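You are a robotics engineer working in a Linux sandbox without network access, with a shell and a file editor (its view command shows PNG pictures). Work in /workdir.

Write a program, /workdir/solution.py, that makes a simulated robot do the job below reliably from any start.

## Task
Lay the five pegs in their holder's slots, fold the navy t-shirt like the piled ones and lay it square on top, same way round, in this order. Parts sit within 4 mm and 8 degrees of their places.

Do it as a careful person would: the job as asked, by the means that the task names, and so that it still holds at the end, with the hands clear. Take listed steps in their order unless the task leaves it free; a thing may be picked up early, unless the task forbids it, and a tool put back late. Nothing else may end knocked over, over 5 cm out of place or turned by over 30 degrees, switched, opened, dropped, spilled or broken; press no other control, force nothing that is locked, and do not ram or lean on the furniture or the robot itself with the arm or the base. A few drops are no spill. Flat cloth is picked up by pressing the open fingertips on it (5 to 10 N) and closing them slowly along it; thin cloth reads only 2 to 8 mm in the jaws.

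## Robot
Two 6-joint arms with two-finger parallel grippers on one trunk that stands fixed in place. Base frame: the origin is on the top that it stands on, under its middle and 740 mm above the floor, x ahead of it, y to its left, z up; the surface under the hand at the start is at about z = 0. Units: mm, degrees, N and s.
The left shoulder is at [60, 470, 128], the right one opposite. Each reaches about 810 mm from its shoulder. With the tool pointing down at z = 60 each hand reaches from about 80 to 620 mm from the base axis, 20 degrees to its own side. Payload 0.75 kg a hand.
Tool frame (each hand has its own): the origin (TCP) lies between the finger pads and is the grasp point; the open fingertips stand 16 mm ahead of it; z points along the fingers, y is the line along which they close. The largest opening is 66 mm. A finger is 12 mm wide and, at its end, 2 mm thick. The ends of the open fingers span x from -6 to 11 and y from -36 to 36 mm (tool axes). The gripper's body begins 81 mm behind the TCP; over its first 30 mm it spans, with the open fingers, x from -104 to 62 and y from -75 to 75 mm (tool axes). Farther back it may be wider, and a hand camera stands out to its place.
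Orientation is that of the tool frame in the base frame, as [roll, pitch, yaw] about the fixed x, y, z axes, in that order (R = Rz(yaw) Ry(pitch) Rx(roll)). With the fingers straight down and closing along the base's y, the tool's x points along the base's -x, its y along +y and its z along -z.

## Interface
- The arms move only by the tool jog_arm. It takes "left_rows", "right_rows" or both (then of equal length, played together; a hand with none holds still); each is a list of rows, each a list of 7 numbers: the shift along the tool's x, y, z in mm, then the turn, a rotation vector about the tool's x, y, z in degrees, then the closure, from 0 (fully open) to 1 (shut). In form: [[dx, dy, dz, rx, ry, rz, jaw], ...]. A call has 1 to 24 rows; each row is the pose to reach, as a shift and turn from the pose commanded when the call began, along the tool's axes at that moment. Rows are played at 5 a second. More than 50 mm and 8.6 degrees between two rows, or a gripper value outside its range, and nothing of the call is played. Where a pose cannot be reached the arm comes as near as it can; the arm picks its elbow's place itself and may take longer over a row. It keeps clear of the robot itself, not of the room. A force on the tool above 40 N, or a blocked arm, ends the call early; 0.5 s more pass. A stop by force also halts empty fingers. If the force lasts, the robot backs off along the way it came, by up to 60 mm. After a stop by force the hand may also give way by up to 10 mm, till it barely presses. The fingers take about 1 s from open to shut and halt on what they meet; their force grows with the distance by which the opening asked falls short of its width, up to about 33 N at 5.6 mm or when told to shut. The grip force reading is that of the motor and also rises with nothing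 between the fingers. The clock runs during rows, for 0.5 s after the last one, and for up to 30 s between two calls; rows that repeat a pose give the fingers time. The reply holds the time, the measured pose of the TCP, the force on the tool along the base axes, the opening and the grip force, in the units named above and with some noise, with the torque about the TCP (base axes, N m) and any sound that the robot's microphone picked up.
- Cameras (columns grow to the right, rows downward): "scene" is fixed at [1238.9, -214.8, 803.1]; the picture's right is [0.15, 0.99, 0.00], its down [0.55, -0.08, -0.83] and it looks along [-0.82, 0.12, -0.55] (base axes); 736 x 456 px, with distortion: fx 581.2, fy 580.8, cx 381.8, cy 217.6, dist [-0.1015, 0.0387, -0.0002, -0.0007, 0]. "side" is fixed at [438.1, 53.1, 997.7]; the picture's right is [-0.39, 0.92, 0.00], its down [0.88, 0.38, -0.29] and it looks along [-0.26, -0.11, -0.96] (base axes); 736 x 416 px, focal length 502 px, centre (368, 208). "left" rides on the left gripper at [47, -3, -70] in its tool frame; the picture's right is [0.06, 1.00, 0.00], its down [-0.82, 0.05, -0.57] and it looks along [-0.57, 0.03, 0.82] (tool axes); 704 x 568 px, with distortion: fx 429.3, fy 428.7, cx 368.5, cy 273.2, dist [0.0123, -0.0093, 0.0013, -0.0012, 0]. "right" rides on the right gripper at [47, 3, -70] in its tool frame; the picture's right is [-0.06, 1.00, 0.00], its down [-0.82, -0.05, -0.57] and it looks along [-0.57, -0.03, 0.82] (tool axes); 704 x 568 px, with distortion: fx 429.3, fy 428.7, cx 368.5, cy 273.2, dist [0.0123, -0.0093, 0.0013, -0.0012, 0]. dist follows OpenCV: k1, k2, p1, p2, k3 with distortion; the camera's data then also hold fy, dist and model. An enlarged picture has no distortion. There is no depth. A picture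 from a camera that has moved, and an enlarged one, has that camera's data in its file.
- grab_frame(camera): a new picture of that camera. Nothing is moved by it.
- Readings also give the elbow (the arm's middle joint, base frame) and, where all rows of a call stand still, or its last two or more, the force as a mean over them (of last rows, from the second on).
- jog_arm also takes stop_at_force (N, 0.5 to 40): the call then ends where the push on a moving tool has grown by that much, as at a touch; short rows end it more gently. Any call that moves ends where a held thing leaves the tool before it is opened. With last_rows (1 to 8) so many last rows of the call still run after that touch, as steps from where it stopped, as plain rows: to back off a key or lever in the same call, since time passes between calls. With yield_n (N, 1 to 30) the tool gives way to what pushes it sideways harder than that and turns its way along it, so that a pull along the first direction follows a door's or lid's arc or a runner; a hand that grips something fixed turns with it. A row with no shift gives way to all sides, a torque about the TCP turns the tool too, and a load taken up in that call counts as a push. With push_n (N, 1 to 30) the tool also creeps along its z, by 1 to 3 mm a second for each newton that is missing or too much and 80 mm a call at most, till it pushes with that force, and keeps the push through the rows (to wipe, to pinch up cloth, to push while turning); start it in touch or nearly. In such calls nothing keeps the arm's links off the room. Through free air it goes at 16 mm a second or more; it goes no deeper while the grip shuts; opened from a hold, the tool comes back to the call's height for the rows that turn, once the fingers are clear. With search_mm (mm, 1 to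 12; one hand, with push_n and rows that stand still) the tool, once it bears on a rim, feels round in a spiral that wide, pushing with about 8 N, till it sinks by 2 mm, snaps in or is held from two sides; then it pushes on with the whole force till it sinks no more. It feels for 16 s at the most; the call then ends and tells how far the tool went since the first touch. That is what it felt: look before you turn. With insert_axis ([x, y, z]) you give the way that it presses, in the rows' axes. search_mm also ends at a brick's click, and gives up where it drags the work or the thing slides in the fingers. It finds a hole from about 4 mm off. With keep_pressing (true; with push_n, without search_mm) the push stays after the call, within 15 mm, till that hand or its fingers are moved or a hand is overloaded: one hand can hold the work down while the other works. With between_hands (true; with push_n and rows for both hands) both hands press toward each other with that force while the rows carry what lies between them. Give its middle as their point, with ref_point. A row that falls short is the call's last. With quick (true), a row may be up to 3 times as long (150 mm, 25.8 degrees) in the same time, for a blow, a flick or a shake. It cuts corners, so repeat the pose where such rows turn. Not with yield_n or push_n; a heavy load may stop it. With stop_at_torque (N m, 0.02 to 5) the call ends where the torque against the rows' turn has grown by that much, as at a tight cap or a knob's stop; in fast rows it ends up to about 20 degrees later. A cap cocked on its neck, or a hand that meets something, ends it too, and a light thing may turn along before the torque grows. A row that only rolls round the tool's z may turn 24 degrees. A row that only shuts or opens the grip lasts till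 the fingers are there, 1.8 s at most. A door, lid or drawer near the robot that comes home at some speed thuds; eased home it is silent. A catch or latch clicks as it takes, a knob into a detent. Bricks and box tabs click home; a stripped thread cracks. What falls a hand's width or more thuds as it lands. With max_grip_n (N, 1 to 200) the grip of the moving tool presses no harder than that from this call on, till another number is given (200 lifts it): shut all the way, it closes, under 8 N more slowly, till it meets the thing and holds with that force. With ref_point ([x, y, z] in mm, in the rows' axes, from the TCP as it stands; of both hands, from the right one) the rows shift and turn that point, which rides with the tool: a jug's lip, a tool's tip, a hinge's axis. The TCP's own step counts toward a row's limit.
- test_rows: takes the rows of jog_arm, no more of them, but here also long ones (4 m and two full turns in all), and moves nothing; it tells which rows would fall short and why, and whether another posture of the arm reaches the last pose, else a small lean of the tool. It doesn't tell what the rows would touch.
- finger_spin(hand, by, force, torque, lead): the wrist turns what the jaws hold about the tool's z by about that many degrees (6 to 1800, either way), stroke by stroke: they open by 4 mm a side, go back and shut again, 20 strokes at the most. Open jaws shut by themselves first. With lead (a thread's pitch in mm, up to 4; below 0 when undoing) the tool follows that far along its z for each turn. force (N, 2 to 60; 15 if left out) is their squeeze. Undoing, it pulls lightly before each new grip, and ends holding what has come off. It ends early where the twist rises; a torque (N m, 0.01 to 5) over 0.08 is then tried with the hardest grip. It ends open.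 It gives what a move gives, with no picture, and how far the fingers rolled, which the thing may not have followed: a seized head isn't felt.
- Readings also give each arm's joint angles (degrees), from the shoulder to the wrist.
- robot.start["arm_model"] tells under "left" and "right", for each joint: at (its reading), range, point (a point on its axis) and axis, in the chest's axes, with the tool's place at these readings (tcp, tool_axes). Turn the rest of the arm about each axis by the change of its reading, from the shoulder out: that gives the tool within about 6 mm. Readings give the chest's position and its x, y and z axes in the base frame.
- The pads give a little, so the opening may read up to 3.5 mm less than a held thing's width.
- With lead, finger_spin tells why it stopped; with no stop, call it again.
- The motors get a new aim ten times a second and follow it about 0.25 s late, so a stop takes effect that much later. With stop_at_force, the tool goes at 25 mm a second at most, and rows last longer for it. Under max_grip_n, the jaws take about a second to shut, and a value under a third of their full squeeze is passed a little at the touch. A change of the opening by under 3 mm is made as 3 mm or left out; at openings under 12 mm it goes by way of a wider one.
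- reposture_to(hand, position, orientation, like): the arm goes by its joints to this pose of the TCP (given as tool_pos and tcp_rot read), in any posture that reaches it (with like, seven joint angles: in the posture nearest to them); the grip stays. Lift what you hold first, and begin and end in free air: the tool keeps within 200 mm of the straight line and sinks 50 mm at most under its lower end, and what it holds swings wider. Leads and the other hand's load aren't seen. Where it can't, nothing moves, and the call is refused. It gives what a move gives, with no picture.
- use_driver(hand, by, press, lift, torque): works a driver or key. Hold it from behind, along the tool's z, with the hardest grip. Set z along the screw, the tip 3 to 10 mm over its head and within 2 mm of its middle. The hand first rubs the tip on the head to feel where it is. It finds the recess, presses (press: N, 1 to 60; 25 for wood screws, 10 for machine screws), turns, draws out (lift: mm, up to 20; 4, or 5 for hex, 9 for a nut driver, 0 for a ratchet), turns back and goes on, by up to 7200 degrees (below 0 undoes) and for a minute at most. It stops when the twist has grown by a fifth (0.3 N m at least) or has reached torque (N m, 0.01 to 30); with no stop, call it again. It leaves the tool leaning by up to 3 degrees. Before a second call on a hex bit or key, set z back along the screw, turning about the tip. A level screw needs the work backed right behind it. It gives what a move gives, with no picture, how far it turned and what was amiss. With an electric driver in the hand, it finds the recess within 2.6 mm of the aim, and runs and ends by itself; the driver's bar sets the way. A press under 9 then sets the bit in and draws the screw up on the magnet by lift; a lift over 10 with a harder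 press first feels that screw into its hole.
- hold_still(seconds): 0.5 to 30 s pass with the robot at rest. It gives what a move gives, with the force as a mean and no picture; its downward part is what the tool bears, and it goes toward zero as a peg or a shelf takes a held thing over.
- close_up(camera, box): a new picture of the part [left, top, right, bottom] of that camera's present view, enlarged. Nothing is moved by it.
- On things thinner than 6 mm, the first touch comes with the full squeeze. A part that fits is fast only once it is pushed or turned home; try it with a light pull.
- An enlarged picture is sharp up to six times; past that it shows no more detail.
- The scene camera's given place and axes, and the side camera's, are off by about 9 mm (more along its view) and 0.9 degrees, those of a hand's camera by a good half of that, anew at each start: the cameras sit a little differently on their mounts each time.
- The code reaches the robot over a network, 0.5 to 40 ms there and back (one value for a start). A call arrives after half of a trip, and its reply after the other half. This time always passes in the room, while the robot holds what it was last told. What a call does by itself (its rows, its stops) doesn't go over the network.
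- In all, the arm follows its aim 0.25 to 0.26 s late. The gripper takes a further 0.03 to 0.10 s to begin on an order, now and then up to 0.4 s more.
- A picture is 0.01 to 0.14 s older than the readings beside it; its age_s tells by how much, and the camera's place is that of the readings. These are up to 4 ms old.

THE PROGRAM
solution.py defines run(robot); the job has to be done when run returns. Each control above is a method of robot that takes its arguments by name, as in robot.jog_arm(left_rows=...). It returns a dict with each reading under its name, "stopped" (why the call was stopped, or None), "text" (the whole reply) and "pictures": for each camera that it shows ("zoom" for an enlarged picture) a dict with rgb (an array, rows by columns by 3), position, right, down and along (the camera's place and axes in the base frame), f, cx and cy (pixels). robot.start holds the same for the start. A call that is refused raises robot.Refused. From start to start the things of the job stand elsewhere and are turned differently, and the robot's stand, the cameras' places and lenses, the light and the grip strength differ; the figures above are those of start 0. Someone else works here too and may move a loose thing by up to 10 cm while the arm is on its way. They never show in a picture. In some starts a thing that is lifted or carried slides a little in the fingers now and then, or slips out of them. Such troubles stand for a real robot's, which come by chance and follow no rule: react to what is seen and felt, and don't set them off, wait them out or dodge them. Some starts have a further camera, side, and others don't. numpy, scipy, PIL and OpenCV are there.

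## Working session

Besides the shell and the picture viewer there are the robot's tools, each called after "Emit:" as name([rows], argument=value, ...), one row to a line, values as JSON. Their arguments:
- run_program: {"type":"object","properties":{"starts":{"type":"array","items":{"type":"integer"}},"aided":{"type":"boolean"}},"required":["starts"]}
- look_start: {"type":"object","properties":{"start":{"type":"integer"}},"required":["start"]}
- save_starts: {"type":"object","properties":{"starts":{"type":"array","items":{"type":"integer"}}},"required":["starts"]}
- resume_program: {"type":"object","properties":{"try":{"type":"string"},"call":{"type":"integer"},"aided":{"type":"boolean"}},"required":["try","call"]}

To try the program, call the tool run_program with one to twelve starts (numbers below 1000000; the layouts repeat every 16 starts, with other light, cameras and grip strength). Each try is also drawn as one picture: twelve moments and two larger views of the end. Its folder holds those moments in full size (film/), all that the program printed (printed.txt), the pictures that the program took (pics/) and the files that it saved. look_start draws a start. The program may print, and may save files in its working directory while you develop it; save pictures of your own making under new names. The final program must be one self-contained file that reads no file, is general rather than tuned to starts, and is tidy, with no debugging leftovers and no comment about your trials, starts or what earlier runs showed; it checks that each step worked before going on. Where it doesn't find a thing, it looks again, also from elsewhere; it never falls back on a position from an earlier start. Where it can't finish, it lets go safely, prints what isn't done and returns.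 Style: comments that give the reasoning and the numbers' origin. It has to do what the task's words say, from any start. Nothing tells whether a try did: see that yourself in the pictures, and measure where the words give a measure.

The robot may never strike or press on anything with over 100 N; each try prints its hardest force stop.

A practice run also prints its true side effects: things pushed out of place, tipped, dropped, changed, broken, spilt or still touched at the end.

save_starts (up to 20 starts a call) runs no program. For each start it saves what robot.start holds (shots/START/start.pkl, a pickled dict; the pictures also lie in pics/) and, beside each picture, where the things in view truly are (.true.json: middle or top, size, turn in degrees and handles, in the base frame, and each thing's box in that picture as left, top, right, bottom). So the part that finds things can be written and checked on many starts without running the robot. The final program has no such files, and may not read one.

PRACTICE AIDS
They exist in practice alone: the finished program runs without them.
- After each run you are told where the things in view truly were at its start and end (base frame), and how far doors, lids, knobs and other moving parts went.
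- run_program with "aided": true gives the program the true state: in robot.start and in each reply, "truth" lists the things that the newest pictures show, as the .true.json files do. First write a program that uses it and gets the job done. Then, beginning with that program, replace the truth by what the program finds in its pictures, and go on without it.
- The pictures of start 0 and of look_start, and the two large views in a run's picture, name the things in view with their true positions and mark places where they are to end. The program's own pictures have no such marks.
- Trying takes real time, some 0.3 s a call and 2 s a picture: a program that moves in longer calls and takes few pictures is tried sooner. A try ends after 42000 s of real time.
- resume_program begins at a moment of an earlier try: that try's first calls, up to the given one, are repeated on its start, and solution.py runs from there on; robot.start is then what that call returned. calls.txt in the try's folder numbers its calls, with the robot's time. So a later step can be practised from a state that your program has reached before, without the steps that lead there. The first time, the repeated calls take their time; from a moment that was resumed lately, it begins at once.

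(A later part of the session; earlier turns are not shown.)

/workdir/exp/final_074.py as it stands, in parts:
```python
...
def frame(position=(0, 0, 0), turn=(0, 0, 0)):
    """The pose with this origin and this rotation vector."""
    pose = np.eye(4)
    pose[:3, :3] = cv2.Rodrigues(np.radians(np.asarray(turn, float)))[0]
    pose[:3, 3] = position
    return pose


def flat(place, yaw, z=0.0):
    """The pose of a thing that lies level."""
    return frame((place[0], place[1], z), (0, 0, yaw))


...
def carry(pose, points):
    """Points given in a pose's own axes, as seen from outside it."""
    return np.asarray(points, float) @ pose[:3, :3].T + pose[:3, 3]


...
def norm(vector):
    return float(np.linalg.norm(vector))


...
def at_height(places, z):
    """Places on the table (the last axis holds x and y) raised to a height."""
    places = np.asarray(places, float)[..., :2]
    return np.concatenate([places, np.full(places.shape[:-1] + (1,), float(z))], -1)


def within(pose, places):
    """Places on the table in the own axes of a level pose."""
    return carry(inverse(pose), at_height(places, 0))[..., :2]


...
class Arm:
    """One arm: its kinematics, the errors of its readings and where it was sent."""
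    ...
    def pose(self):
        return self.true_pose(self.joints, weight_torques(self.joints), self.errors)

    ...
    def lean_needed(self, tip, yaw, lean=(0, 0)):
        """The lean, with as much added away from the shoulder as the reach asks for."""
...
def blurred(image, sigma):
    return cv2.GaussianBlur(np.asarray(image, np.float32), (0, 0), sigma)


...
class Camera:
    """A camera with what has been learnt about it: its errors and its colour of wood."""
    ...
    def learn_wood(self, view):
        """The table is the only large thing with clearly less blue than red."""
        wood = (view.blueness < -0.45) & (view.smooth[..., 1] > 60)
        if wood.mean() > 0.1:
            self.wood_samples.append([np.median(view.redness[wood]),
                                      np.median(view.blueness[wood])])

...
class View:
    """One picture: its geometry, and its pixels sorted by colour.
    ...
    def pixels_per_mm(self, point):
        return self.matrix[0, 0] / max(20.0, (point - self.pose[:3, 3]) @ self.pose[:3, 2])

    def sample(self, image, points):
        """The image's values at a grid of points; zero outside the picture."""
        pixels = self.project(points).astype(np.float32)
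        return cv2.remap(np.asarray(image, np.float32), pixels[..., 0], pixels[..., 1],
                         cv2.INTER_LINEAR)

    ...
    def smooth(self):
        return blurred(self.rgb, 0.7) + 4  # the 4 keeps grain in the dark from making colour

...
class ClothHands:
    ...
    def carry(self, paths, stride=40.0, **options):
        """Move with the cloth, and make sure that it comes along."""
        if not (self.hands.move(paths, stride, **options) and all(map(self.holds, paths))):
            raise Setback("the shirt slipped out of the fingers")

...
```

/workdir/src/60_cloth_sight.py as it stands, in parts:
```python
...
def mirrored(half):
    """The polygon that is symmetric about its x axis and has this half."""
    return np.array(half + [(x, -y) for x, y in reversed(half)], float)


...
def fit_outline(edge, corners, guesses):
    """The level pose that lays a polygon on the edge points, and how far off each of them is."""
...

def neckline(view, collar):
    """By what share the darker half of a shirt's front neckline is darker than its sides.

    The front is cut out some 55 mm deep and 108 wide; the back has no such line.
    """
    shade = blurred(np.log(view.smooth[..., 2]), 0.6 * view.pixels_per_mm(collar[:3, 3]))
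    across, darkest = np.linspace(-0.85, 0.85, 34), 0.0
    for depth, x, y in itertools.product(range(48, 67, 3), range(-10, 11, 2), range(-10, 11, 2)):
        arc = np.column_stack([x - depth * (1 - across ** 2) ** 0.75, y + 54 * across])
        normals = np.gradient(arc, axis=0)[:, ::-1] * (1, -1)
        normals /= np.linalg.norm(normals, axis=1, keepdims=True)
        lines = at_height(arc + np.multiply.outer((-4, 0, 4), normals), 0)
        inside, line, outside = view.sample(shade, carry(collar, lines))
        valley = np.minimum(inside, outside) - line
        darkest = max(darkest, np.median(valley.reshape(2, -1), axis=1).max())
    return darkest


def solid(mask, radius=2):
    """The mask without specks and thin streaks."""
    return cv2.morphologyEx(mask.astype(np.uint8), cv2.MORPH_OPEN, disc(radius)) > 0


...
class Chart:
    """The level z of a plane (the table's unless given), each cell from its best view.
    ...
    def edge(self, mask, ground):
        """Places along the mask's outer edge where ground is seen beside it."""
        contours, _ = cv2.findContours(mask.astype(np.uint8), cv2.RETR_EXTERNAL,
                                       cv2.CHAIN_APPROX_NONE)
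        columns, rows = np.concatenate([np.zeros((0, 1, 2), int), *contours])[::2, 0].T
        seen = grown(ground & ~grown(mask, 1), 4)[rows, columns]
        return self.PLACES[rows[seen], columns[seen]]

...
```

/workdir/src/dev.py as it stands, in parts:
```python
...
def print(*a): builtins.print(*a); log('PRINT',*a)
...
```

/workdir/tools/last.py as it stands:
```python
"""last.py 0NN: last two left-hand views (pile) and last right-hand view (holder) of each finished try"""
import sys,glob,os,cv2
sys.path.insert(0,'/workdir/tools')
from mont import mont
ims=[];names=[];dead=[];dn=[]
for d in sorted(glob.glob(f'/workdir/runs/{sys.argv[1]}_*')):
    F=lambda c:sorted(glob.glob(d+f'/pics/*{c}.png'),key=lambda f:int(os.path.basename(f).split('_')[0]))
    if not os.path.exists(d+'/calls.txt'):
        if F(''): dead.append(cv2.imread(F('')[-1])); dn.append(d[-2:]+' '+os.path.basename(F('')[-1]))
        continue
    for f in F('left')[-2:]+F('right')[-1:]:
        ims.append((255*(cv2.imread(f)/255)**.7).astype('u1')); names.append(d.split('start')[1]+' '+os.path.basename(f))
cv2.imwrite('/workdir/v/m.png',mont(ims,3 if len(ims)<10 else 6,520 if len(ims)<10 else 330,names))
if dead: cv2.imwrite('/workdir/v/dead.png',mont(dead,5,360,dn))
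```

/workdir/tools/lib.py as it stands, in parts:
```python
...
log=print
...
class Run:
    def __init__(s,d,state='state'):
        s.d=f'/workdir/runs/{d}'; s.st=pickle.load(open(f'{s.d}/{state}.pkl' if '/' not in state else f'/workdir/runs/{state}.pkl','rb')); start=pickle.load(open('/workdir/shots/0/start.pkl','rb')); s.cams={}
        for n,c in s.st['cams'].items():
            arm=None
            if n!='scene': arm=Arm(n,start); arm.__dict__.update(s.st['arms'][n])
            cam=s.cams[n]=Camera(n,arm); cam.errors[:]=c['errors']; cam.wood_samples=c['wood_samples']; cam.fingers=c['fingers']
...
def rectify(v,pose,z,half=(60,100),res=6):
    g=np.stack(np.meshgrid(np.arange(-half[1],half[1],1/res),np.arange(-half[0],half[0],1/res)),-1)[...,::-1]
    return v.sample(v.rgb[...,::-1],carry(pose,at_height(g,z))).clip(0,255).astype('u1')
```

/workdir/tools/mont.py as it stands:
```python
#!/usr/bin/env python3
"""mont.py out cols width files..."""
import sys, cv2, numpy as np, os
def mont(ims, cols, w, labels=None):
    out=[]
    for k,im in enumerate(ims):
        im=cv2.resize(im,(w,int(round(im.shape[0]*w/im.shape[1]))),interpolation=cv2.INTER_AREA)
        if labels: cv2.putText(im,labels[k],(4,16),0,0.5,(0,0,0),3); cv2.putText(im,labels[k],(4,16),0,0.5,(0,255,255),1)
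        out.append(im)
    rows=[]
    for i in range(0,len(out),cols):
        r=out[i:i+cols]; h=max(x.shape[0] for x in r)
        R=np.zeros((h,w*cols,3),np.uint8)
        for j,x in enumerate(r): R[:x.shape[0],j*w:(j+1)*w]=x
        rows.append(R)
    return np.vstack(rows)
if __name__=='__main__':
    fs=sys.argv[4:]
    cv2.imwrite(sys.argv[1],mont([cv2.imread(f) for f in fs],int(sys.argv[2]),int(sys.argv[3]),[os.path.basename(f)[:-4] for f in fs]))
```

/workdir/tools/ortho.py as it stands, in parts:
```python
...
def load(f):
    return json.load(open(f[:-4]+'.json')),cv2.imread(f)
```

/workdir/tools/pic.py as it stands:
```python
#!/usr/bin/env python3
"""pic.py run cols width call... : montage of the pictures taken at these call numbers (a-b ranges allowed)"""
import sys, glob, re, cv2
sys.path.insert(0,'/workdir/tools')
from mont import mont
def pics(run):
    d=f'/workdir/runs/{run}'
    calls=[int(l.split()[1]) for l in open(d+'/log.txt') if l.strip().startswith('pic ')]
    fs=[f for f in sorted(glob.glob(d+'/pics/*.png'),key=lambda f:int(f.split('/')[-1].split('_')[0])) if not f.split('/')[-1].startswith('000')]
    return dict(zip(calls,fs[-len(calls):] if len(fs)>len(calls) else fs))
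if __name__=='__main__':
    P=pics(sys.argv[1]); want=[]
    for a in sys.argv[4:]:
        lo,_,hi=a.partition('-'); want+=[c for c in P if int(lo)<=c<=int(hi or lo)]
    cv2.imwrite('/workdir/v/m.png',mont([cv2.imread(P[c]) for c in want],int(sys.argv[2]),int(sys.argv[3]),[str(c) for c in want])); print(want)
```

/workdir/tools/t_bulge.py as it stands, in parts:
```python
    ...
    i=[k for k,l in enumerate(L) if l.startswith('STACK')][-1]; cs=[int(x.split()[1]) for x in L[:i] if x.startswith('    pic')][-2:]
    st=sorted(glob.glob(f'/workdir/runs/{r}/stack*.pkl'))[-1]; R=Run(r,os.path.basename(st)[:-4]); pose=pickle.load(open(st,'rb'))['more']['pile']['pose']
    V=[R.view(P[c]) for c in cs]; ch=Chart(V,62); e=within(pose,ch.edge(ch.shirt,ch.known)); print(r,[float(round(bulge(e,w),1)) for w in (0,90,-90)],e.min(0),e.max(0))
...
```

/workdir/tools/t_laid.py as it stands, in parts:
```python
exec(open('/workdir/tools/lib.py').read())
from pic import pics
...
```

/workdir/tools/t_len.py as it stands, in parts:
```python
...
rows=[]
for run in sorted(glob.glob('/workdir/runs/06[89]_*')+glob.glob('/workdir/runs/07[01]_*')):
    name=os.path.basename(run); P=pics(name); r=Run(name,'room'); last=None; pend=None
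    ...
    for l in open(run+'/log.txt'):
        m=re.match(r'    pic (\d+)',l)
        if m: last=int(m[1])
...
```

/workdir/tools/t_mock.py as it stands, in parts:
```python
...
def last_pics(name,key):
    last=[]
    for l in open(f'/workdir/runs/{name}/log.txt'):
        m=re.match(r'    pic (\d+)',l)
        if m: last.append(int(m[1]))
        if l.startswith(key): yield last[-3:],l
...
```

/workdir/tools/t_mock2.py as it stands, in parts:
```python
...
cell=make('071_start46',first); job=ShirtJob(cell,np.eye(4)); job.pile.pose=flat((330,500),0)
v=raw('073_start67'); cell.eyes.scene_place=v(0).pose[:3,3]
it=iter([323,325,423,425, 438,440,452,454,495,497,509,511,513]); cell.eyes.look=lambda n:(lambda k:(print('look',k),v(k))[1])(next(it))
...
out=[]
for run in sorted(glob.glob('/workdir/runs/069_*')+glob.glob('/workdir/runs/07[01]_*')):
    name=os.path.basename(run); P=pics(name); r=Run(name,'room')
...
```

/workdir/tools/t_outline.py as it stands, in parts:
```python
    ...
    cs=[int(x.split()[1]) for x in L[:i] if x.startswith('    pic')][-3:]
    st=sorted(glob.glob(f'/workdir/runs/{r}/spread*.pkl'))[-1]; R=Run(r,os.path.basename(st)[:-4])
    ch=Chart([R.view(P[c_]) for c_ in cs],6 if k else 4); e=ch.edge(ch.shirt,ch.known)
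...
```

Emit:
run_program(starts=[133,134,106,137,128,126], aided=false)

```text
start 133: the program ran to its end; ended at 744 s after 448 calls; force stops 0; side effects: none; picture: runs/076_start133/film.png
truly, at the start (base frame, mm): peg holder middle [322.0, -246.0, 8.0], turned 167.0 degrees; line peg middle [490.0, -350.0, 8.0], turned -163.0 degrees; line peg middle [506.0, -2.0, 8.0], turned -54.0 degrees; line peg middle [228.0, -193.0, 8.0], turned -87.0 degrees; line peg middle [384.0, -68.0, 8.0], turned -24.0 degrees; line peg middle [246.0, -27.0, 8.0], turned 114.0 degrees; navy t-shirt middle [294.0, 174.0, 26.0], its own corners (two of the hem, then the upper outer ends) [[354.0, 176.0, 6.0], [313.0, 141.0, 2.0], [297.0, 209.0, 1.0], [244.0, 37.0, 7.0]], the middle of its top edge [243.0, 152.0, 2.0], 21% lying open; piled t-shirt middle [352.0, 448.0, 31.0], turned 96.0 degrees; piled t-shirt middle [338.0, 451.0, 10.0], turned 94.0 degrees
truly, at the end (base frame, mm): peg holder middle [324.0, -247.0, 8.0], turned 167.0 degrees; line peg middle [322.0, -248.0, 14.0], turned 167.0 degrees; line peg middle [309.0, -310.0, 14.0], turned 164.0 degrees; line peg middle [339.0, -184.0, 14.0], turned 170.0 degrees; line peg middle [331.0, -217.0, 14.0], turned -16.0 degrees; line peg middle [317.0, -278.0, 14.0], turned -9.0 degrees; navy t-shirt middle [350.0, 450.0, 53.0], its own corners (two of the hem, then the upper outer ends) [[229.0, 368.0, 43.0], [241.0, 551.0, 50.0], [316.0, 416.0, 47.0], [305.0, 477.0, 53.0]], the middle of its top edge [230.0, 456.0, 41.0], 29% lying open; piled t-shirt middle [356.0, 448.0, 31.0], turned 89.0 degrees; piled t-shirt middle [347.0, 454.0, 10.0], turned 87.0 degrees
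Shirt: the shirt hangs rolled up
All done.

start 134: the program ran to its end; ended at 2534 s after 1488 calls; force stops 0; side effects: none; picture: runs/076_start134/film.png
truly, at the start (base frame, mm): peg holder middle [275.0, -200.0, 8.0], turned -81.0 degrees; line peg middle [514.0, -169.0, 8.0], turned -54.0 degrees; line peg middle [507.0, -84.0, 8.0], turned 7.0 degrees; line peg middle [409.0, 28.0, 8.0], turned 178.0 degrees; line peg middle [177.0, -65.0, 8.0], turned 168.0 degrees; line peg middle [306.0, 43.0, 8.0], turned -86.0 degrees; navy t-shirt middle [375.0, 271.0, 26.0], its own corners (two of the hem, then the upper outer ends) [[434.0, 280.0, 6.0], [396.0, 241.0, 2.0], [373.0, 306.0, 1.0], [340.0, 129.0, 7.0]], the middle of its top edge [326.0, 244.0, 2.0], 20% lying open
truly, at the end (base frame, mm): peg holder middle [277.0, -199.0, 8.0], turned -81.0 degrees; line peg middle [212.0, -211.0, 14.0], turned 99.0 degrees; line peg middle [310.0, -196.0, 14.0], turned 99.0 degrees; line peg middle [278.0, -201.0, 14.0], turned 99.0 degrees; line peg middle [247.0, -205.0, 14.0], turned -79.0 degrees; line peg middle [343.0, -191.0, 14.0], turned -85.0 degrees; navy t-shirt middle [375.0, 614.0, 56.0], its own corners (two of the hem, then the upper outer ends) [[267.0, 533.0, 53.0], [267.0, 688.0, 45.0], [356.0, 589.0, 46.0], [320.0, 640.0, 56.0]], the middle of its top edge [256.0, 603.0, 48.0], 28% lying open; piled t-shirt middle [375.0, 612.0, 31.0], turned 101.0 degrees; piled t-shirt middle [362.0, 608.0, 10.0], turned 99.0 degrees
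Shirt: the shirt's edge cannot be picked up
Shirt: the shirt does not lie flat
Shirt: the shirt's edge cannot be picked up
Shirt: the shirt hangs rolled up
Shirt: the shirt hangs rolled up
Shirt: the left hand cannot reach the shirt
Shirt: the shirt lies face up
Shirt: the shirt does not lie flat
Shirt: the shirt does not lie flat
Shirt: the shirt hangs rolled up
All done.

start 106: the program ran to its end; ended at 812 s after 469 calls; force stops 0; side effects: none; picture: runs/076_start106/film.png
truly, at the start (base frame, mm): peg holder middle [342.0, -311.0, 8.0], turned -73.0 degrees; line peg middle [424.0, 0.0, 8.0], turned 163.0 degrees; line peg middle [276.0, 25.0, 8.0], turned 81.0 degrees; line peg middle [312.0, -83.0, 8.0], turned 47.0 degrees; line peg middle [507.0, -131.0, 8.0], turned 138.0 degrees; line peg middle [460.0, 128.0, 8.0], turned 84.0 degrees; navy t-shirt middle [294.0, 239.0, 26.0], its own corners (two of the hem, then the upper outer ends) [[349.0, 263.0, 6.0], [323.0, 216.0, 2.0], [284.0, 272.0, 1.0], [299.0, 93.0, 7.0]], the middle of its top edge [255.0, 199.0, 2.0], 20% lying open
truly, at the end (base frame, mm): peg holder middle [339.0, -313.0, 8.0], turned -74.0 degrees; line peg middle [372.0, -305.0, 14.0], turned -75.0 degrees; line peg middle [340.0, -314.0, 14.0], turned 107.0 degrees; line peg middle [404.0, -296.0, 14.0], turned 106.0 degrees; line peg middle [275.0, -333.0, 14.0], turned -73.0 degrees; line peg middle [308.0, -323.0, 14.0], turned 105.0 degrees; navy t-shirt middle [312.0, 619.0, 55.0], its own corners (two of the hem, then the upper outer ends) [[196.0, 531.0, 44.0], [208.0, 646.0, 55.0], [304.0, 592.0, 46.0], [267.0, 653.0, 54.0]], the middle of its top edge [196.0, 630.0, 47.0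], 27% lying open; piled t-shirt middle [314.0, 615.0, 31.0], turned 98.0 degrees; piled t-shirt middle [301.0, 611.0, 10.0], turned 96.0 degrees
Shirt: the shirt hangs rolled up
All done.

start 137: the program ran to its end; ended at 823 s after 478 calls; force stops 0; side effects: none; picture: runs/076_start137/film.png
truly, at the start (base frame, mm): peg holder middle [435.0, -227.0, 8.0], turned 77.0 degrees; line peg middle [440.0, -27.0, 8.0], turned 169.0 degrees; line peg middle [316.0, 37.0, 8.0], turned 3.0 degrees; line peg middle [439.0, -100.0, 8.0], turned 128.0 degrees; line peg middle [163.0, -22.0, 8.0], turned 127.0 degrees; line peg middle [260.0, -193.0, 8.0], turned -90.0 degrees; navy t-shirt middle [373.0, 273.0, 26.0], its own corners (two of the hem, then the upper outer ends) [[427.0, 298.0, 6.0], [403.0, 250.0, 2.0], [362.0, 306.0, 1.0], [379.0, 127.0, 7.0]], the middle of its top edge [334.0, 233.0, 2.0], 20% lying open
truly, at the end (base frame, mm): peg holder middle [431.0, -230.0, 8.0], turned 77.0 degrees; line peg middle [365.0, -216.0, 14.0], turned -101.0 degrees; line peg middle [430.0, -229.0, 14.0], turned 77.0 degrees; line peg middle [463.0, -237.0, 14.0], turned 78.0 degrees; line peg middle [399.0, -222.0, 14.0], turned 77.0 degrees; line peg middle [496.0, -245.0, 14.0], turned -103.0 degrees; navy t-shirt middle [367.0, 584.0, 59.0], its own corners (two of the hem, then the upper outer ends) [[273.0, 558.0, 54.0], [245.0, 677.0, 43.0], [332.0, 567.0, 46.0], [331.0, 616.0, 67.0]], the middle of its top edge [254.0, 576.0, 45.0], 25% lying open; piled t-shirt middle [364.0, 588.0, 31.0], turned 89.0 degrees; piled t-shirt middle [356.0, 592.0, 10.0], turned 87.0 degrees
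All done.

start 128: the program ran to its end; ended at 743 s after 445 calls; force stops 0; side effects: none; picture: runs/076_start128/film.png
truly, at the start (base frame, mm): peg holder middle [325.0, -342.0, 8.0], turned -177.0 degrees; line peg middle [430.0, 59.0, 8.0], turned 112.0 degrees; line peg middle [368.0, -62.0, 8.0], turned 111.0 degrees; line peg middle [438.0, -167.0, 8.0], turned -122.0 degrees; line peg middle [212.0, 54.0, 8.0], turned -133.0 degrees; line peg middle [240.0, -16.0, 8.0], turned 10.0 degrees; navy t-shirt middle [371.0, 252.0, 26.0], its own corners (two of the hem, then the upper outer ends) [[427.0, 272.0, 6.0], [398.0, 227.0, 2.0], [363.0, 286.0, 1.0], [363.0, 106.0, 7.0]], the middle of its top edge [329.0, 216.0, 2.0], 20% lying open; piled t-shirt middle [412.0, 508.0, 31.0], turned 94.0 degrees
truly, at the end (base frame, mm): peg holder middle [326.0, -342.0, 8.0], turned -177.0 degrees; line peg middle [322.0, -275.0, 14.0], turned 5.0 degrees; line peg middle [329.0, -377.0, 14.0], turned 1.0 degrees; line peg middle [331.0, -409.0, 14.0], turned -177.0 degrees; line peg middle [324.0, -309.0, 14.0], turned -177.0 degrees; line peg middle [326.0, -342.0, 14.0], turned 4.0 degrees; navy t-shirt middle [421.0, 492.0, 56.0], its own corners (two of the hem, then the upper outer ends) [[323.0, 443.0, 58.0], [295.0, 559.0, 52.0], [380.0, 468.0, 46.0], [379.0, 516.0, 51.0]], the middle of its top edge [308.0, 497.0, 56.0], 26% lying open; piled t-shirt middle [416.0, 496.0, 31.0], turned 94.0 degrees; piled t-shirt middle [403.0, 497.0, 10.0], turned 92.0 degrees
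All done.

start 126: the program ran to its end; ended at 4381 s after 2833 calls; force stops 0; side effects: ft pile was pushed out of place; picture: runs/076_start126/film.png
truly, at the start (base frame, mm): peg holder middle [409.0, -296.0, 8.0], turned 41.0 degrees; line peg middle [334.0, -144.0, 8.0], turned 43.0 degrees; line peg middle [476.0, 42.0, 8.0], turned 49.0 degrees; line peg middle [393.0, 4.0, 8.0], turned 77.0 degrees; line peg middle [170.0, -98.0, 8.0], turned -110.0 degrees; line peg middle [241.0, 104.0, 8.0], turned 72.0 degrees; navy t-shirt middle [292.0, 248.0, 26.0], its own corners (two of the hem, then the upper outer ends) [[340.0, 283.0, 6.0], [325.0, 231.0, 2.0], [274.0, 278.0, 1.0], [327.0, 106.0, 7.0]], the middle of its top edge [262.0, 201.0, 2.0], 20% lying open
truly, at the end (base frame, mm): peg holder middle [330.0, -387.0, 8.0], turned 56.0 degrees; line peg middle [357.0, -404.0, 14.0], turned 60.0 degrees; line peg middle [275.0, -349.0, 14.0], turned 54.0 degrees; line peg middle [331.0, -387.0, 14.0], turned 56.0 degrees; line peg middle [386.0, -424.0, 14.0], turned -124.0 degrees; line peg middle [305.0, -369.0, 14.0], turned 53.0 degrees; navy t-shirt middle [331.0, 125.0, 29.0], its own corners (two of the hem, then the upper outer ends) [[264.0, 14.0, 6.0], [234.0, 101.0, 7.0], [337.0, 55.0, 1.0], [271.0, 160.0, 1.0]], the middle of its top edge [392.0, 96.0, 3.0], 18% lying open; piled t-shirt middle [341.0, 426.0, 31.0], turned 81.0 degrees; piled t-shirt middle [332.0, 433.0, 10.0], turned 81.0 degrees
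Pegs: a peg is no longer where it was
Shirt: the shirt hangs rolled up
Shirt: the shirt hangs rolled up
Shirt: the shirt hangs rolled up
Shirt: the shirt does not lie square on the pile
Shirt: the shirt slipped out of the fingers
Shirt: the shirt hangs rolled up
Shirt: the shirt hangs rolled up
Shirt: a corner of the shirt cannot be picked up
Shirt: a corner of the shirt cannot be picked up
Shirt: a corner of the shirt cannot be picked up
Shirt: a corner of the shirt cannot be picked up
Shirt: the shirt hangs rolled up
Shirt: a corner of the shirt cannot be picked up
Shirt: the shirt hangs rolled up
Shirt: the shirt hangs rolled up
Shirt: the shirt hangs rolled up
Shirt: a corner of the shirt cannot be picked up
Shirt: the shirt hangs rolled up
Shirt: a corner of the shirt cannot be picked up
Shirt: a corner of the shirt cannot be picked up
Shirt: the shirt hangs rolled up
Shirt: the shirt slipped out of the fingers
Stopped: the right hand cannot reach [333. 120. 628.]
Not done: folding and stacking the shirt
```

```bash
cd /workdir; for d in runs/076*; do echo $d $(stat -c %y $d/film.png | cut -c12-19) $(stat -c %z $d/film.png | cut -c12-19); done; python3 tools/last.py 076; ls runs/076_start126/pics/*.png | wc -l; sed -n 1,5p runs/076_start126/calls.txt
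```

```text
runs/076_start106 00:00:00 00:25:57
runs/076_start126 00:00:00 04:24:02
runs/076_start128 00:00:00 00:23:51
runs/076_start133 00:00:00 00:18:05
runs/076_start134 00:00:00 03:05:31
runs/076_start137 00:00:00 00:25:17
686
1 1.1 s hold_still
2 1.9 s reposture_to
3 2.9 s hold_still
4 3.7 s reposture_to
5 6.5 s jog_arm
```

View /workdir/runs/076_start126/film.png

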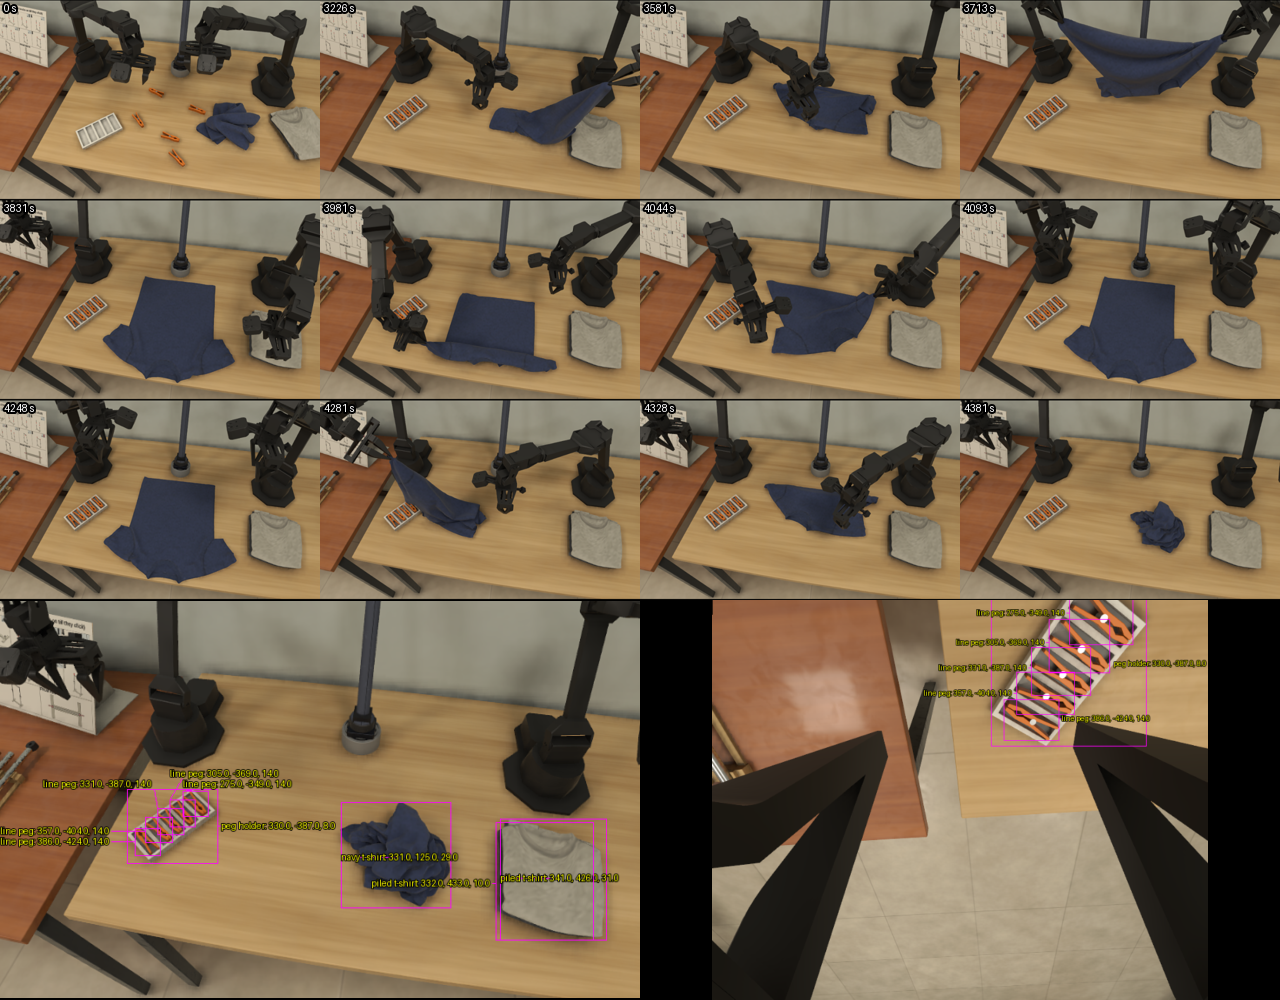

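View /workdir/v/m.png

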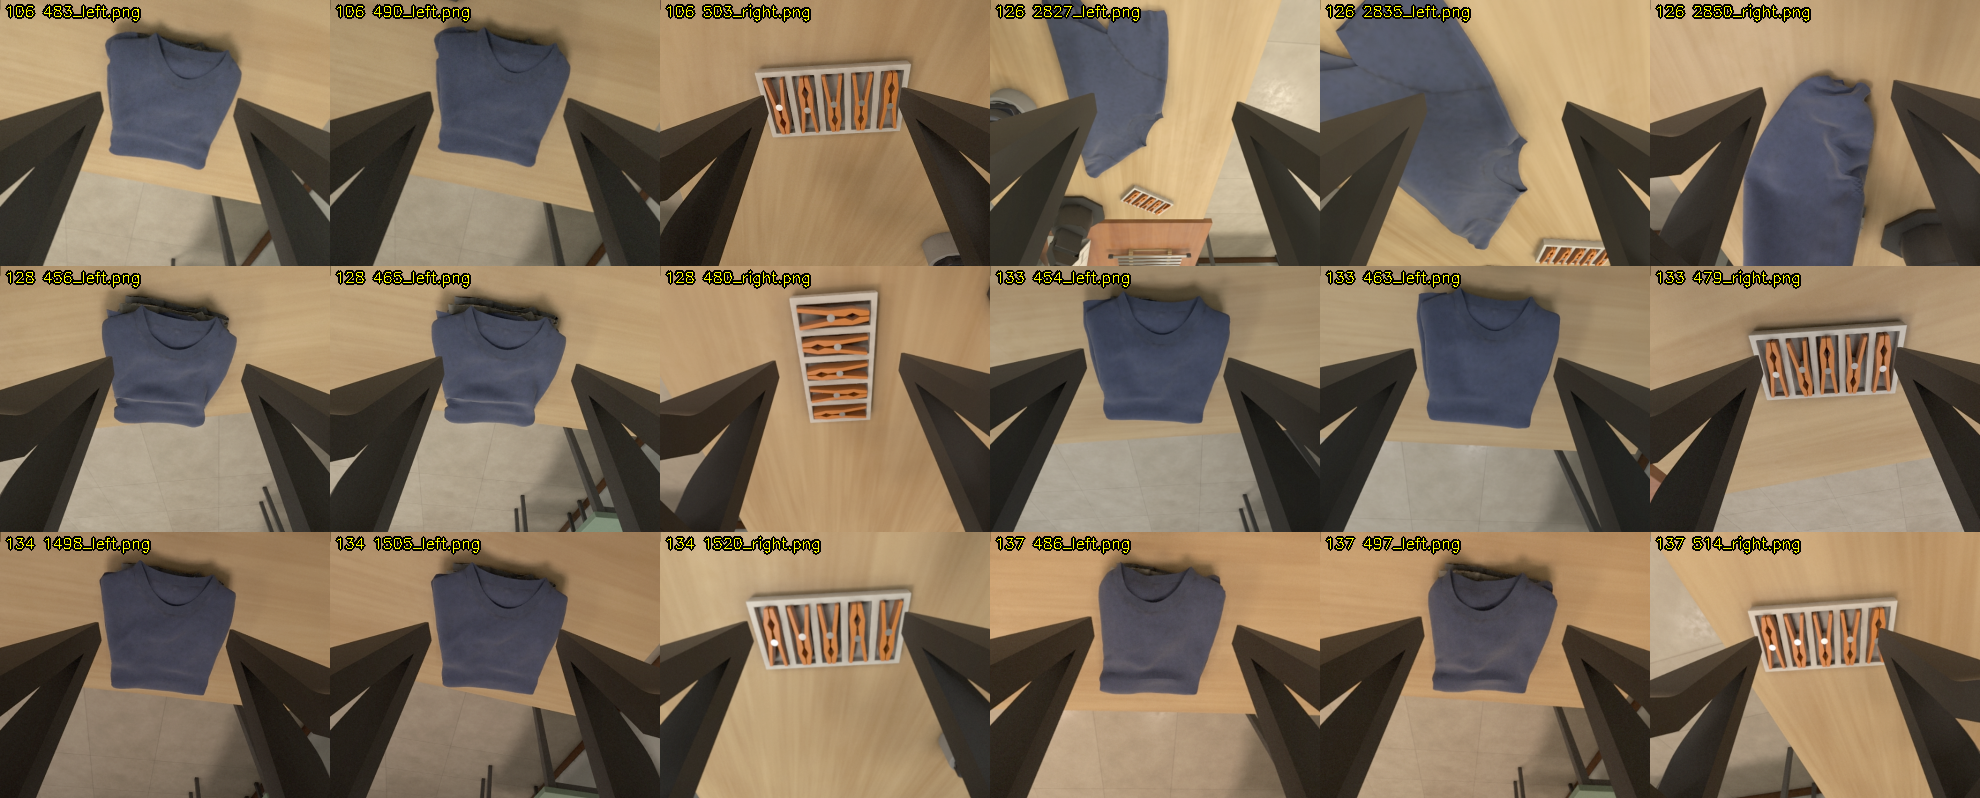

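```bash
cd /workdir; awk '$2>=4085 && $2<=4275' runs/076_start126/calls.txt | awk '{printf "%s:%d%s ",$1,$2,substr($4,1,1)}'; python3 - <<'EOF'
import glob,os,cv2,sys,json
sys.path.insert(0,'/workdir/tools'); from mont import mont
n=lambda f:int(os.path.basename(f).split('_')[0])
F=[f for f in sorted(glob.glob('/workdir/runs/076_start126/pics/*.png'),key=n) if 2675<=n(f)<=2800]
print(); print([(os.path.basename(f),[int(v) for v in json.load(open(f[:-4]+'.json'))['position']]) for f in F if 'left' in f])
cv2.imwrite('/workdir/v/m.png',mont([cv2.imread(f) for f in F[:16]],4,480,[os.path.basename(f) for f in F[:16]]))
EOF
```

```text
2634:4085j 2635:4086j 2636:4089j 2637:4090j 2638:4093j 2639:4093g 2640:4093g 2641:4093g 2642:4095j 2643:4095g 2644:4097j 2645:4100j 2646:4100g 2647:4102j 2648:4105j 2649:4108j 2650:4108g 2651:4108g 2652:4110j 2653:4111j 2654:4113j 2655:4114j 2656:4115j 2657:4116j 2658:4117j 2659:4119j 2660:4120j 2661:4121j 2662:4122j 2663:4123j 2664:4125j 2665:4126j 2666:4127j 2667:4129j 2668:4129g 2669:4131j 2670:4132j 2671:4134j 2672:4135j 2673:4136j 2674:4137j 2675:4138j 2676:4140j 2677:4141j 2678:4142j 2679:4143j 2680:4144j 2681:4147j 2682:4148j 2683:4149j 2684:4151j 2685:4151g 2686:4151g 2687:4153j 2688:4154j 2689:4156j 2690:4157j 2691:4158j 2692:4159j 2693:4160j 2694:4162j 2695:4163j 2696:4164j 2697:4165j 2698:4166j 2699:4169j 2700:4169j 2701:4171j 2702:4173j 2703:4173g 2704:4175j 2705:4175j 2706:4177j 2707:4178j 2708:4179j 2709:4180j 2710:4181j 2711:4184j 2712:4185j 2713:4186j 2714:4187j 2715:4188j 2716:4190j 2717:4191j 2718:4192j 2719:4194j 2720:4195g 2721:4195g 2722:4196j 2723:4197j 2724:4199j 2725:4200j 2726:4201j 2727:4202j 2728:4203j 2729:4205j 2730:4206j 2731:4208j 2732:4209j 2733:4209j 2734:4212j 2735:4213j 2736:4214j 2737:4216j 2738:4216g 2739:4218j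 2740:4219j 2741:4221j 2742:4222j 2743:4223j 2744:4224j 2745:4225j 2746:4227j 2747:4228j 2748:4229j 2749:4230j 2750:4231j 2751:4233j 2752:4234j 2753:4235j 2754:4237j 2755:4241j 2756:4243j 2757:4244j 2758:4248j 2759:4248g 2760:4248g 2761:4248g 2762:4251j 2763:4255j 2764:4255g 2765:4258j 2766:4258g 2767:4258g 2768:4261j 2769:4261j 2770:4264j 2771:4265j 2772:4270j 2773:4272j 2774:4272g 
[('2681_left.png', [443, 354, 240]), ('2699_left.png', [451, 374, 228]), ('2716_left.png', [453, 377, 232]), ('2734_left.png', [454, 379, 227]), ('2751_left.png', [453, 381, 228]), ('2769_left.png', [454, 381, 229]), ('2790_left.png', [330, 276, 440])]
```

View /workdir/v/m.png

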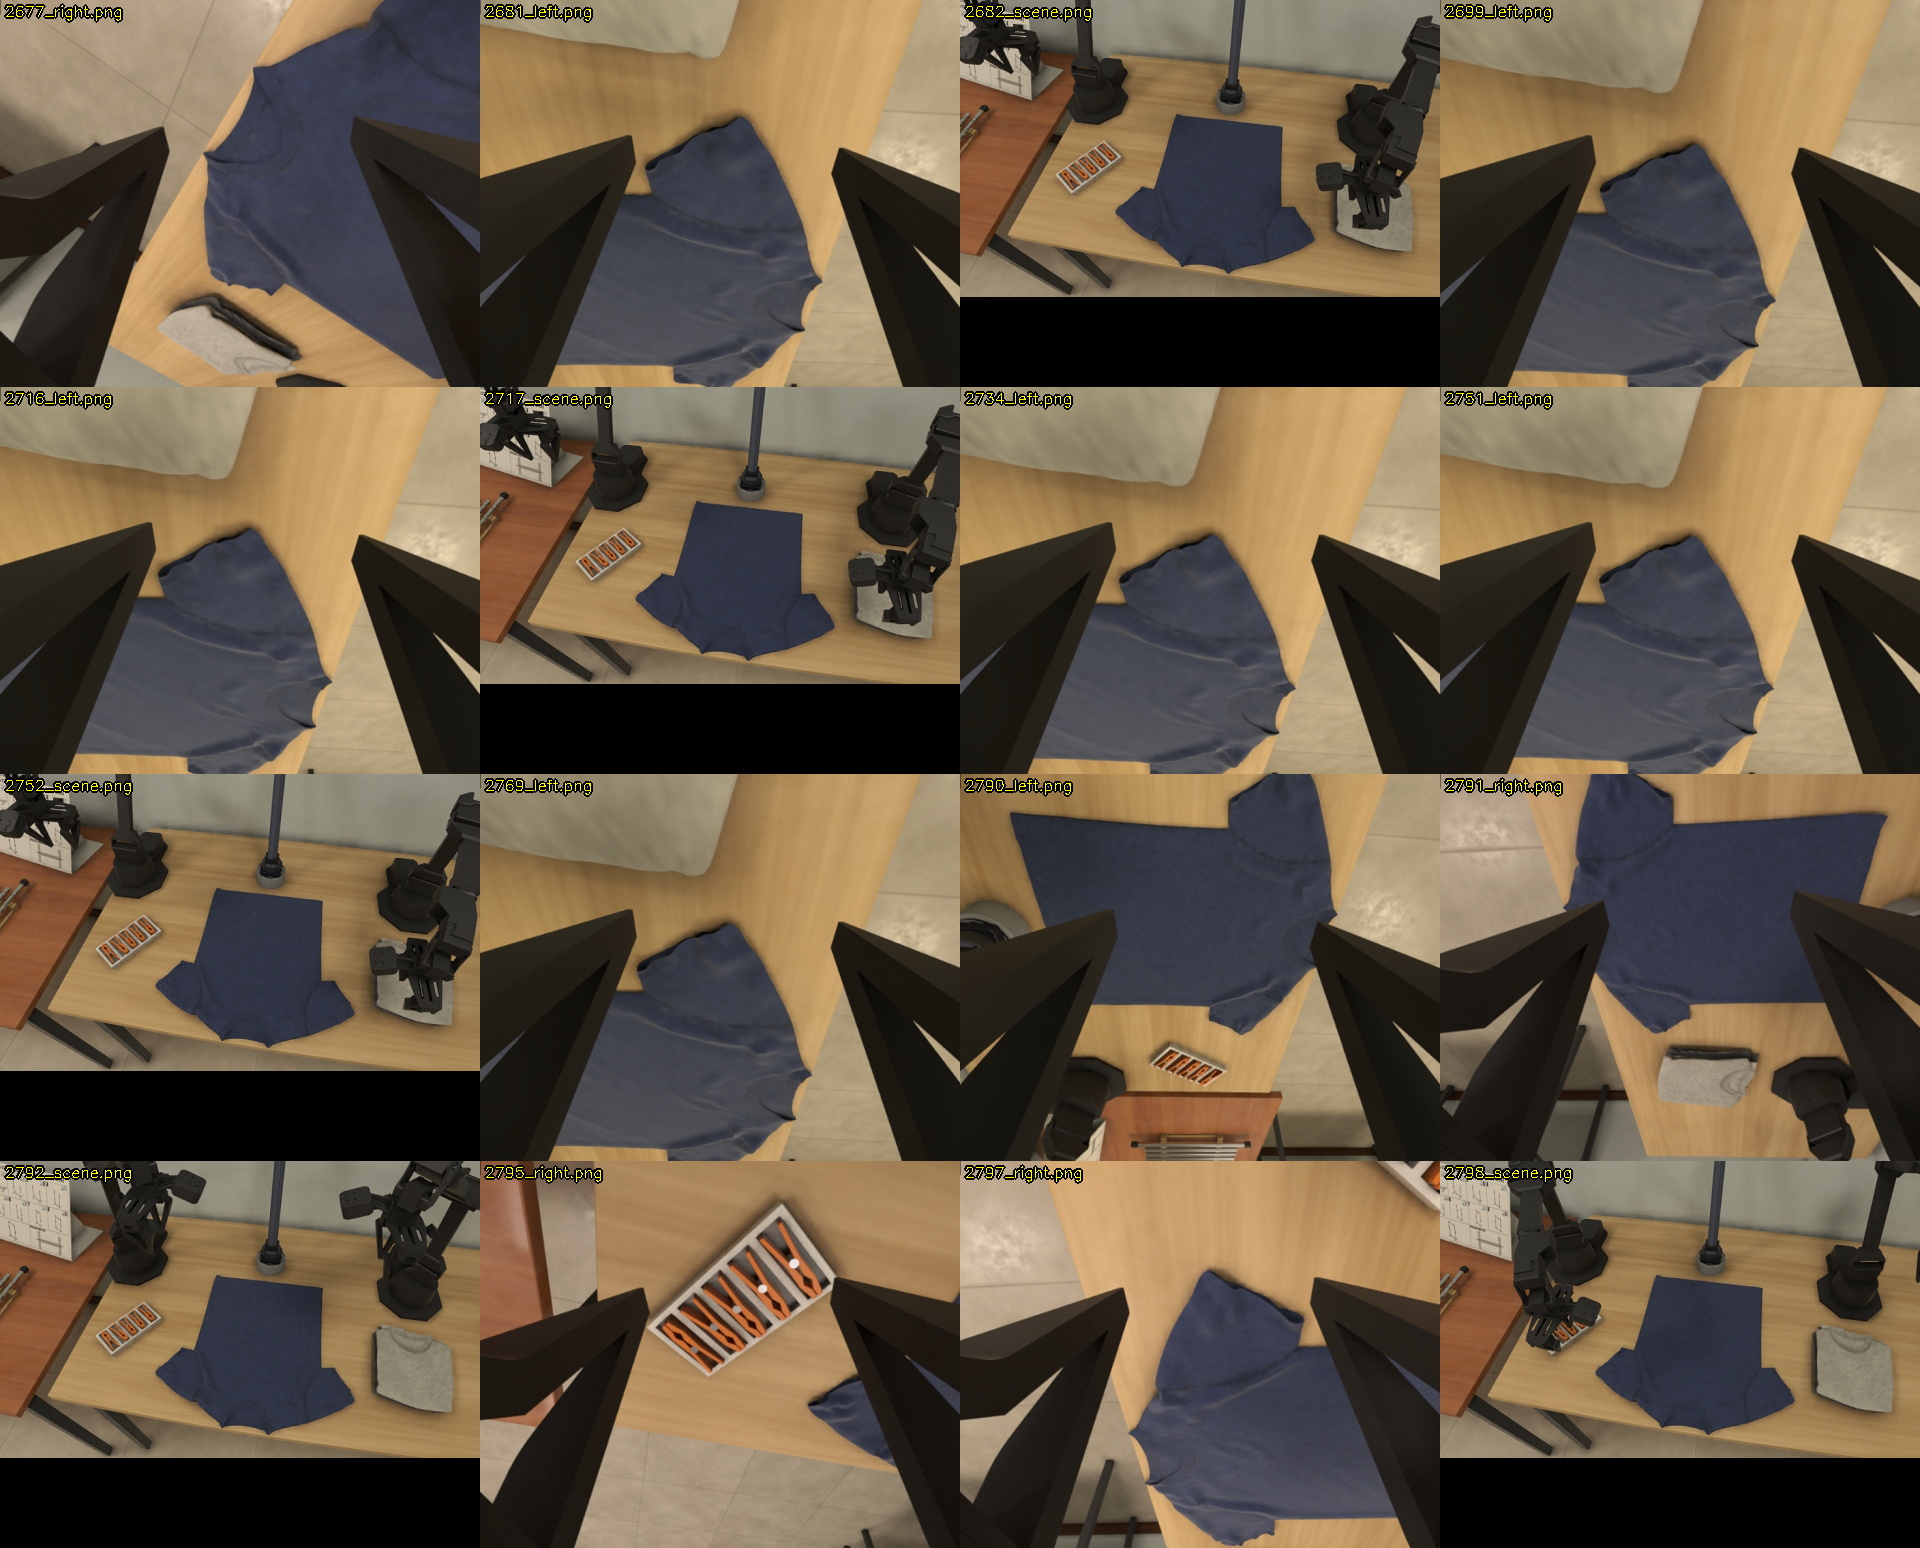

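```bash
cd /workdir; python3 - <<'EOF'
p='src/60_cloth_sight.py'; s=open(p).read()
a=s.index('def neckline('); b=s.index('def solid(')
s=s[:a]+'''def neckline(view, collar, reach=10):
    """Search for a shirt's front neckline within reach of where its collar should be.

    The front is cut out some 55 mm deep and 108 wide; the back has no such line.
    Returns by what share the darker half of the line is darker than its sides, and how far
    to the side the whole line fits best.
    """
    shade = blurred(np.log(view.smooth[..., 2]), 0.6 * view.pixels_per_mm(collar[:3, 3]))
    across, shifts = np.linspace(-0.85, 0.85, 34), range(-reach, reach + 1, 2)
    places = np.array(list(itertools.product(shifts, shifts)))
    darkest, fits = 0.0, np.full(len(places), -np.inf)
    for depth in range(48, 67, 3):
        arc = np.column_stack([-depth * (1 - across ** 2) ** 0.75, 54 * across])
        normals = np.gradient(arc, axis=0)[:, ::-1] * (1, -1)
        normals /= np.linalg.norm(normals, axis=1, keepdims=True)
        inside, line, outside = (
            view.sample(shade, carry(collar, at_height(places[:, None] + arc + off * normals, 0)))
            for off in (-4, 0, 4))
        valley = np.minimum(inside, outside) - line
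        darkest = max(darkest, np.median(valley.reshape(len(places), 2, -1), axis=2).max())
        fits = np.maximum(fits, valley.mean(1))
    return darkest, places[fits.argmax(), 1]


'''+s[b:]
open(p,'w').write(s)
EOF
cat > tools/t_collar.py <<'EOF'
exec(open('/workdir/tools/lib.py').read())
from pic import pics
import re
old={}; exec(open('/workdir/exp/final_074.py').read(),old)
def last_pics(name,key):
    last=[]
    for l in open(f'/workdir/runs/{name}/log.txt'):
        m=re.match(r'    pic (\d+)',l)
        if m: last.append(int(m[1]))
        if l.startswith(key): yield last[-3:],l
ims=[];names=[]
def measure(name,v,pose,extra=''):
    c=Chart([v],62); e=within(pose,c.edge(c.shirt,c.known)); mid=(e[:,1].min()+e[:,1].max())/2
    collar=pose@flat((-125,mid),180,62); t=time.time(); d,y=neckline(v,collar,40)
    print(name,'dark %.2f'%d,'off',-y,'mid %.0f'%mid,'size',(e.max(0)-e.min(0)).round(),extra,'%.2fs'%(time.time()-t))
    im=rectify(v,pose,62,(160,140),1); im=(255*(im/255)**.6).astype('u1'); im[:60,int(140+mid-y)]=(0,0,255); im[60:,int(140+mid)]=(0,255,0); ims.append(im); names.append(name)
for run in sorted(glob.glob('/workdir/runs/06[89]_*')+glob.glob('/workdir/runs/07[01]_*')):
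    name=os.path.basename(run); S=sorted(glob.glob(run+'/stack*.pkl'),key=lambda f:(len(f),f))
    if not S or len(glob.glob(run+'/pics/*.png'))<50: continue
    P=pics(name); r=Run(name,os.path.basename(S[-1])[:-4]); L=list(last_pics(name,'STACK'))
    if L and L[-1][0][-2] in P: measure(name[-2:],r.view(P[L[-1][0][-2]]),r.st['more']['pile']['pose'])
    if name[-2:] in('43','46'):
        S=sorted(glob.glob(run+'/spread*.pkl')); fr=pickle.load(open(S[-1],'rb'))['more']['job']['frame']@frame((0,0,3))
        for Lp,l in last_pics(name,'FACE'): v=r.view(P[Lp[-1]]); print('   face',l.split()[-1],old['neckline'](v,fr),neckline(v,fr)[0])
num=lambda f:int(os.path.basename(f).split('_')[0])
for name,true in (('073_start66',-1),('073_start67',-12),('073_start70',0),('076_start133',4),('076_start134',12),('076_start106',27),('076_start137',-10),('076_start128',13)):
    F=sorted(glob.glob(f'/workdir/runs/{name}/pics/*left.png'),key=num); cam=Camera('left')
    def view(f):
        p=json.load(open(f[:-4]+'.json')); p['rgb']=cv2.imread(f)[...,::-1].copy(); return View(cam,p)
    for f in F[:4]: cam.learn_wood(view(f))
    v=view(F[-1]); c=Chart([v],62); e=c.edge(c.shirt,c.known); pose,_=fit_outline(e,mirrored([(120,106),(-115,106)]),[flat(e.mean(0),0)])
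    measure(name[9:],v,pose,'TRUE %d'%true)
cv2.imwrite('/workdir/v/m.png',mont(ims,8,230,names))
a=Arm('right',pickle.load(open('/workdir/shots/0/start.pkl','rb')))
for z in range(600,640,4):
    try: a.lean_needed(np.array([330,120.,z]),60)
    except Setback: print('limit',z); break
EOF
time python3 tools/t_collar.py
```

```text
28 dark 0.65 off -2 mid -1 size [248. 223.]  0.05s
31 dark 0.48 off -12 mid -5 size [246. 215.]  0.06s
33 dark 0.54 off -2 mid 0 size [258. 217.]  0.06s
35 dark 0.20 off -2 mid -2 size [236. 218.]  0.05s
38 dark 0.38 off 10 mid 0 size [254. 220.]  0.05s
42 dark 0.52 off -10 mid -0 size [262. 222.]  0.05s
45 dark 0.56 off -6 mid -9 size [241. 218.]  0.06s
48 dark 0.69 off -4 mid 2 size [266. 208.]  0.06s
50 dark 0.34 off 18 mid -2 size [254. 224.]  0.05s
55 dark 0.61 off -8 mid -3 size [269. 212.]  0.05s
43 dark 0.50 off -6 mid -4 size [267. 226.]  0.06s
   face 0.008398056 0.008398056 0.008398056
   face 0.012506962 0.012506962 0.012506962
44 dark 0.28 off -16 mid 0 size [230. 206.]  0.05s
46 dark 0.48 off 6 mid -1 size [258. 226.]  0.06s
   face 0.12048292 0.009650707 0.009650707
   face 0.1717577 0.091136456 0.091136456
   face 0.010772228 0.010772228 0.010772228
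   face 0.01525259 0.01525259 0.01525259
49 dark 0.55 off 12 mid 0 size [263. 215.]  0.05s
51 dark 0.20 off 16 mid 6 size [244. 215.]  0.05s
66 dark 0.35 off 0 mid 2 size [242. 224.] TRUE -1 0.05s
67 dark 0.41 off -20 mid 2 size [244. 209.] TRUE -12 0.06s
70 dark 0.73 off 6 mid -1 size [254. 219.] TRUE 0 0.05s
133 dark 0.29 off 0 mid -1 size [244. 228.] TRUE 4 0.06s
134 dark 0.72 off 6 mid -1 size [241. 218.] TRUE 12 0.05s
106 dark 0.29 off 20 mid -2 size [243. 220.] TRUE 27 0.06s
137 dark 0.63 off -14 mid -1 size [238. 214.] TRUE -10 0.06s
128 dark 0.65 off 16 mid 0 size [243. 217.] TRUE 13 0.06s
limit 620
real	0m4.873s
user	0m4.342s
sys	0m0.575s
```

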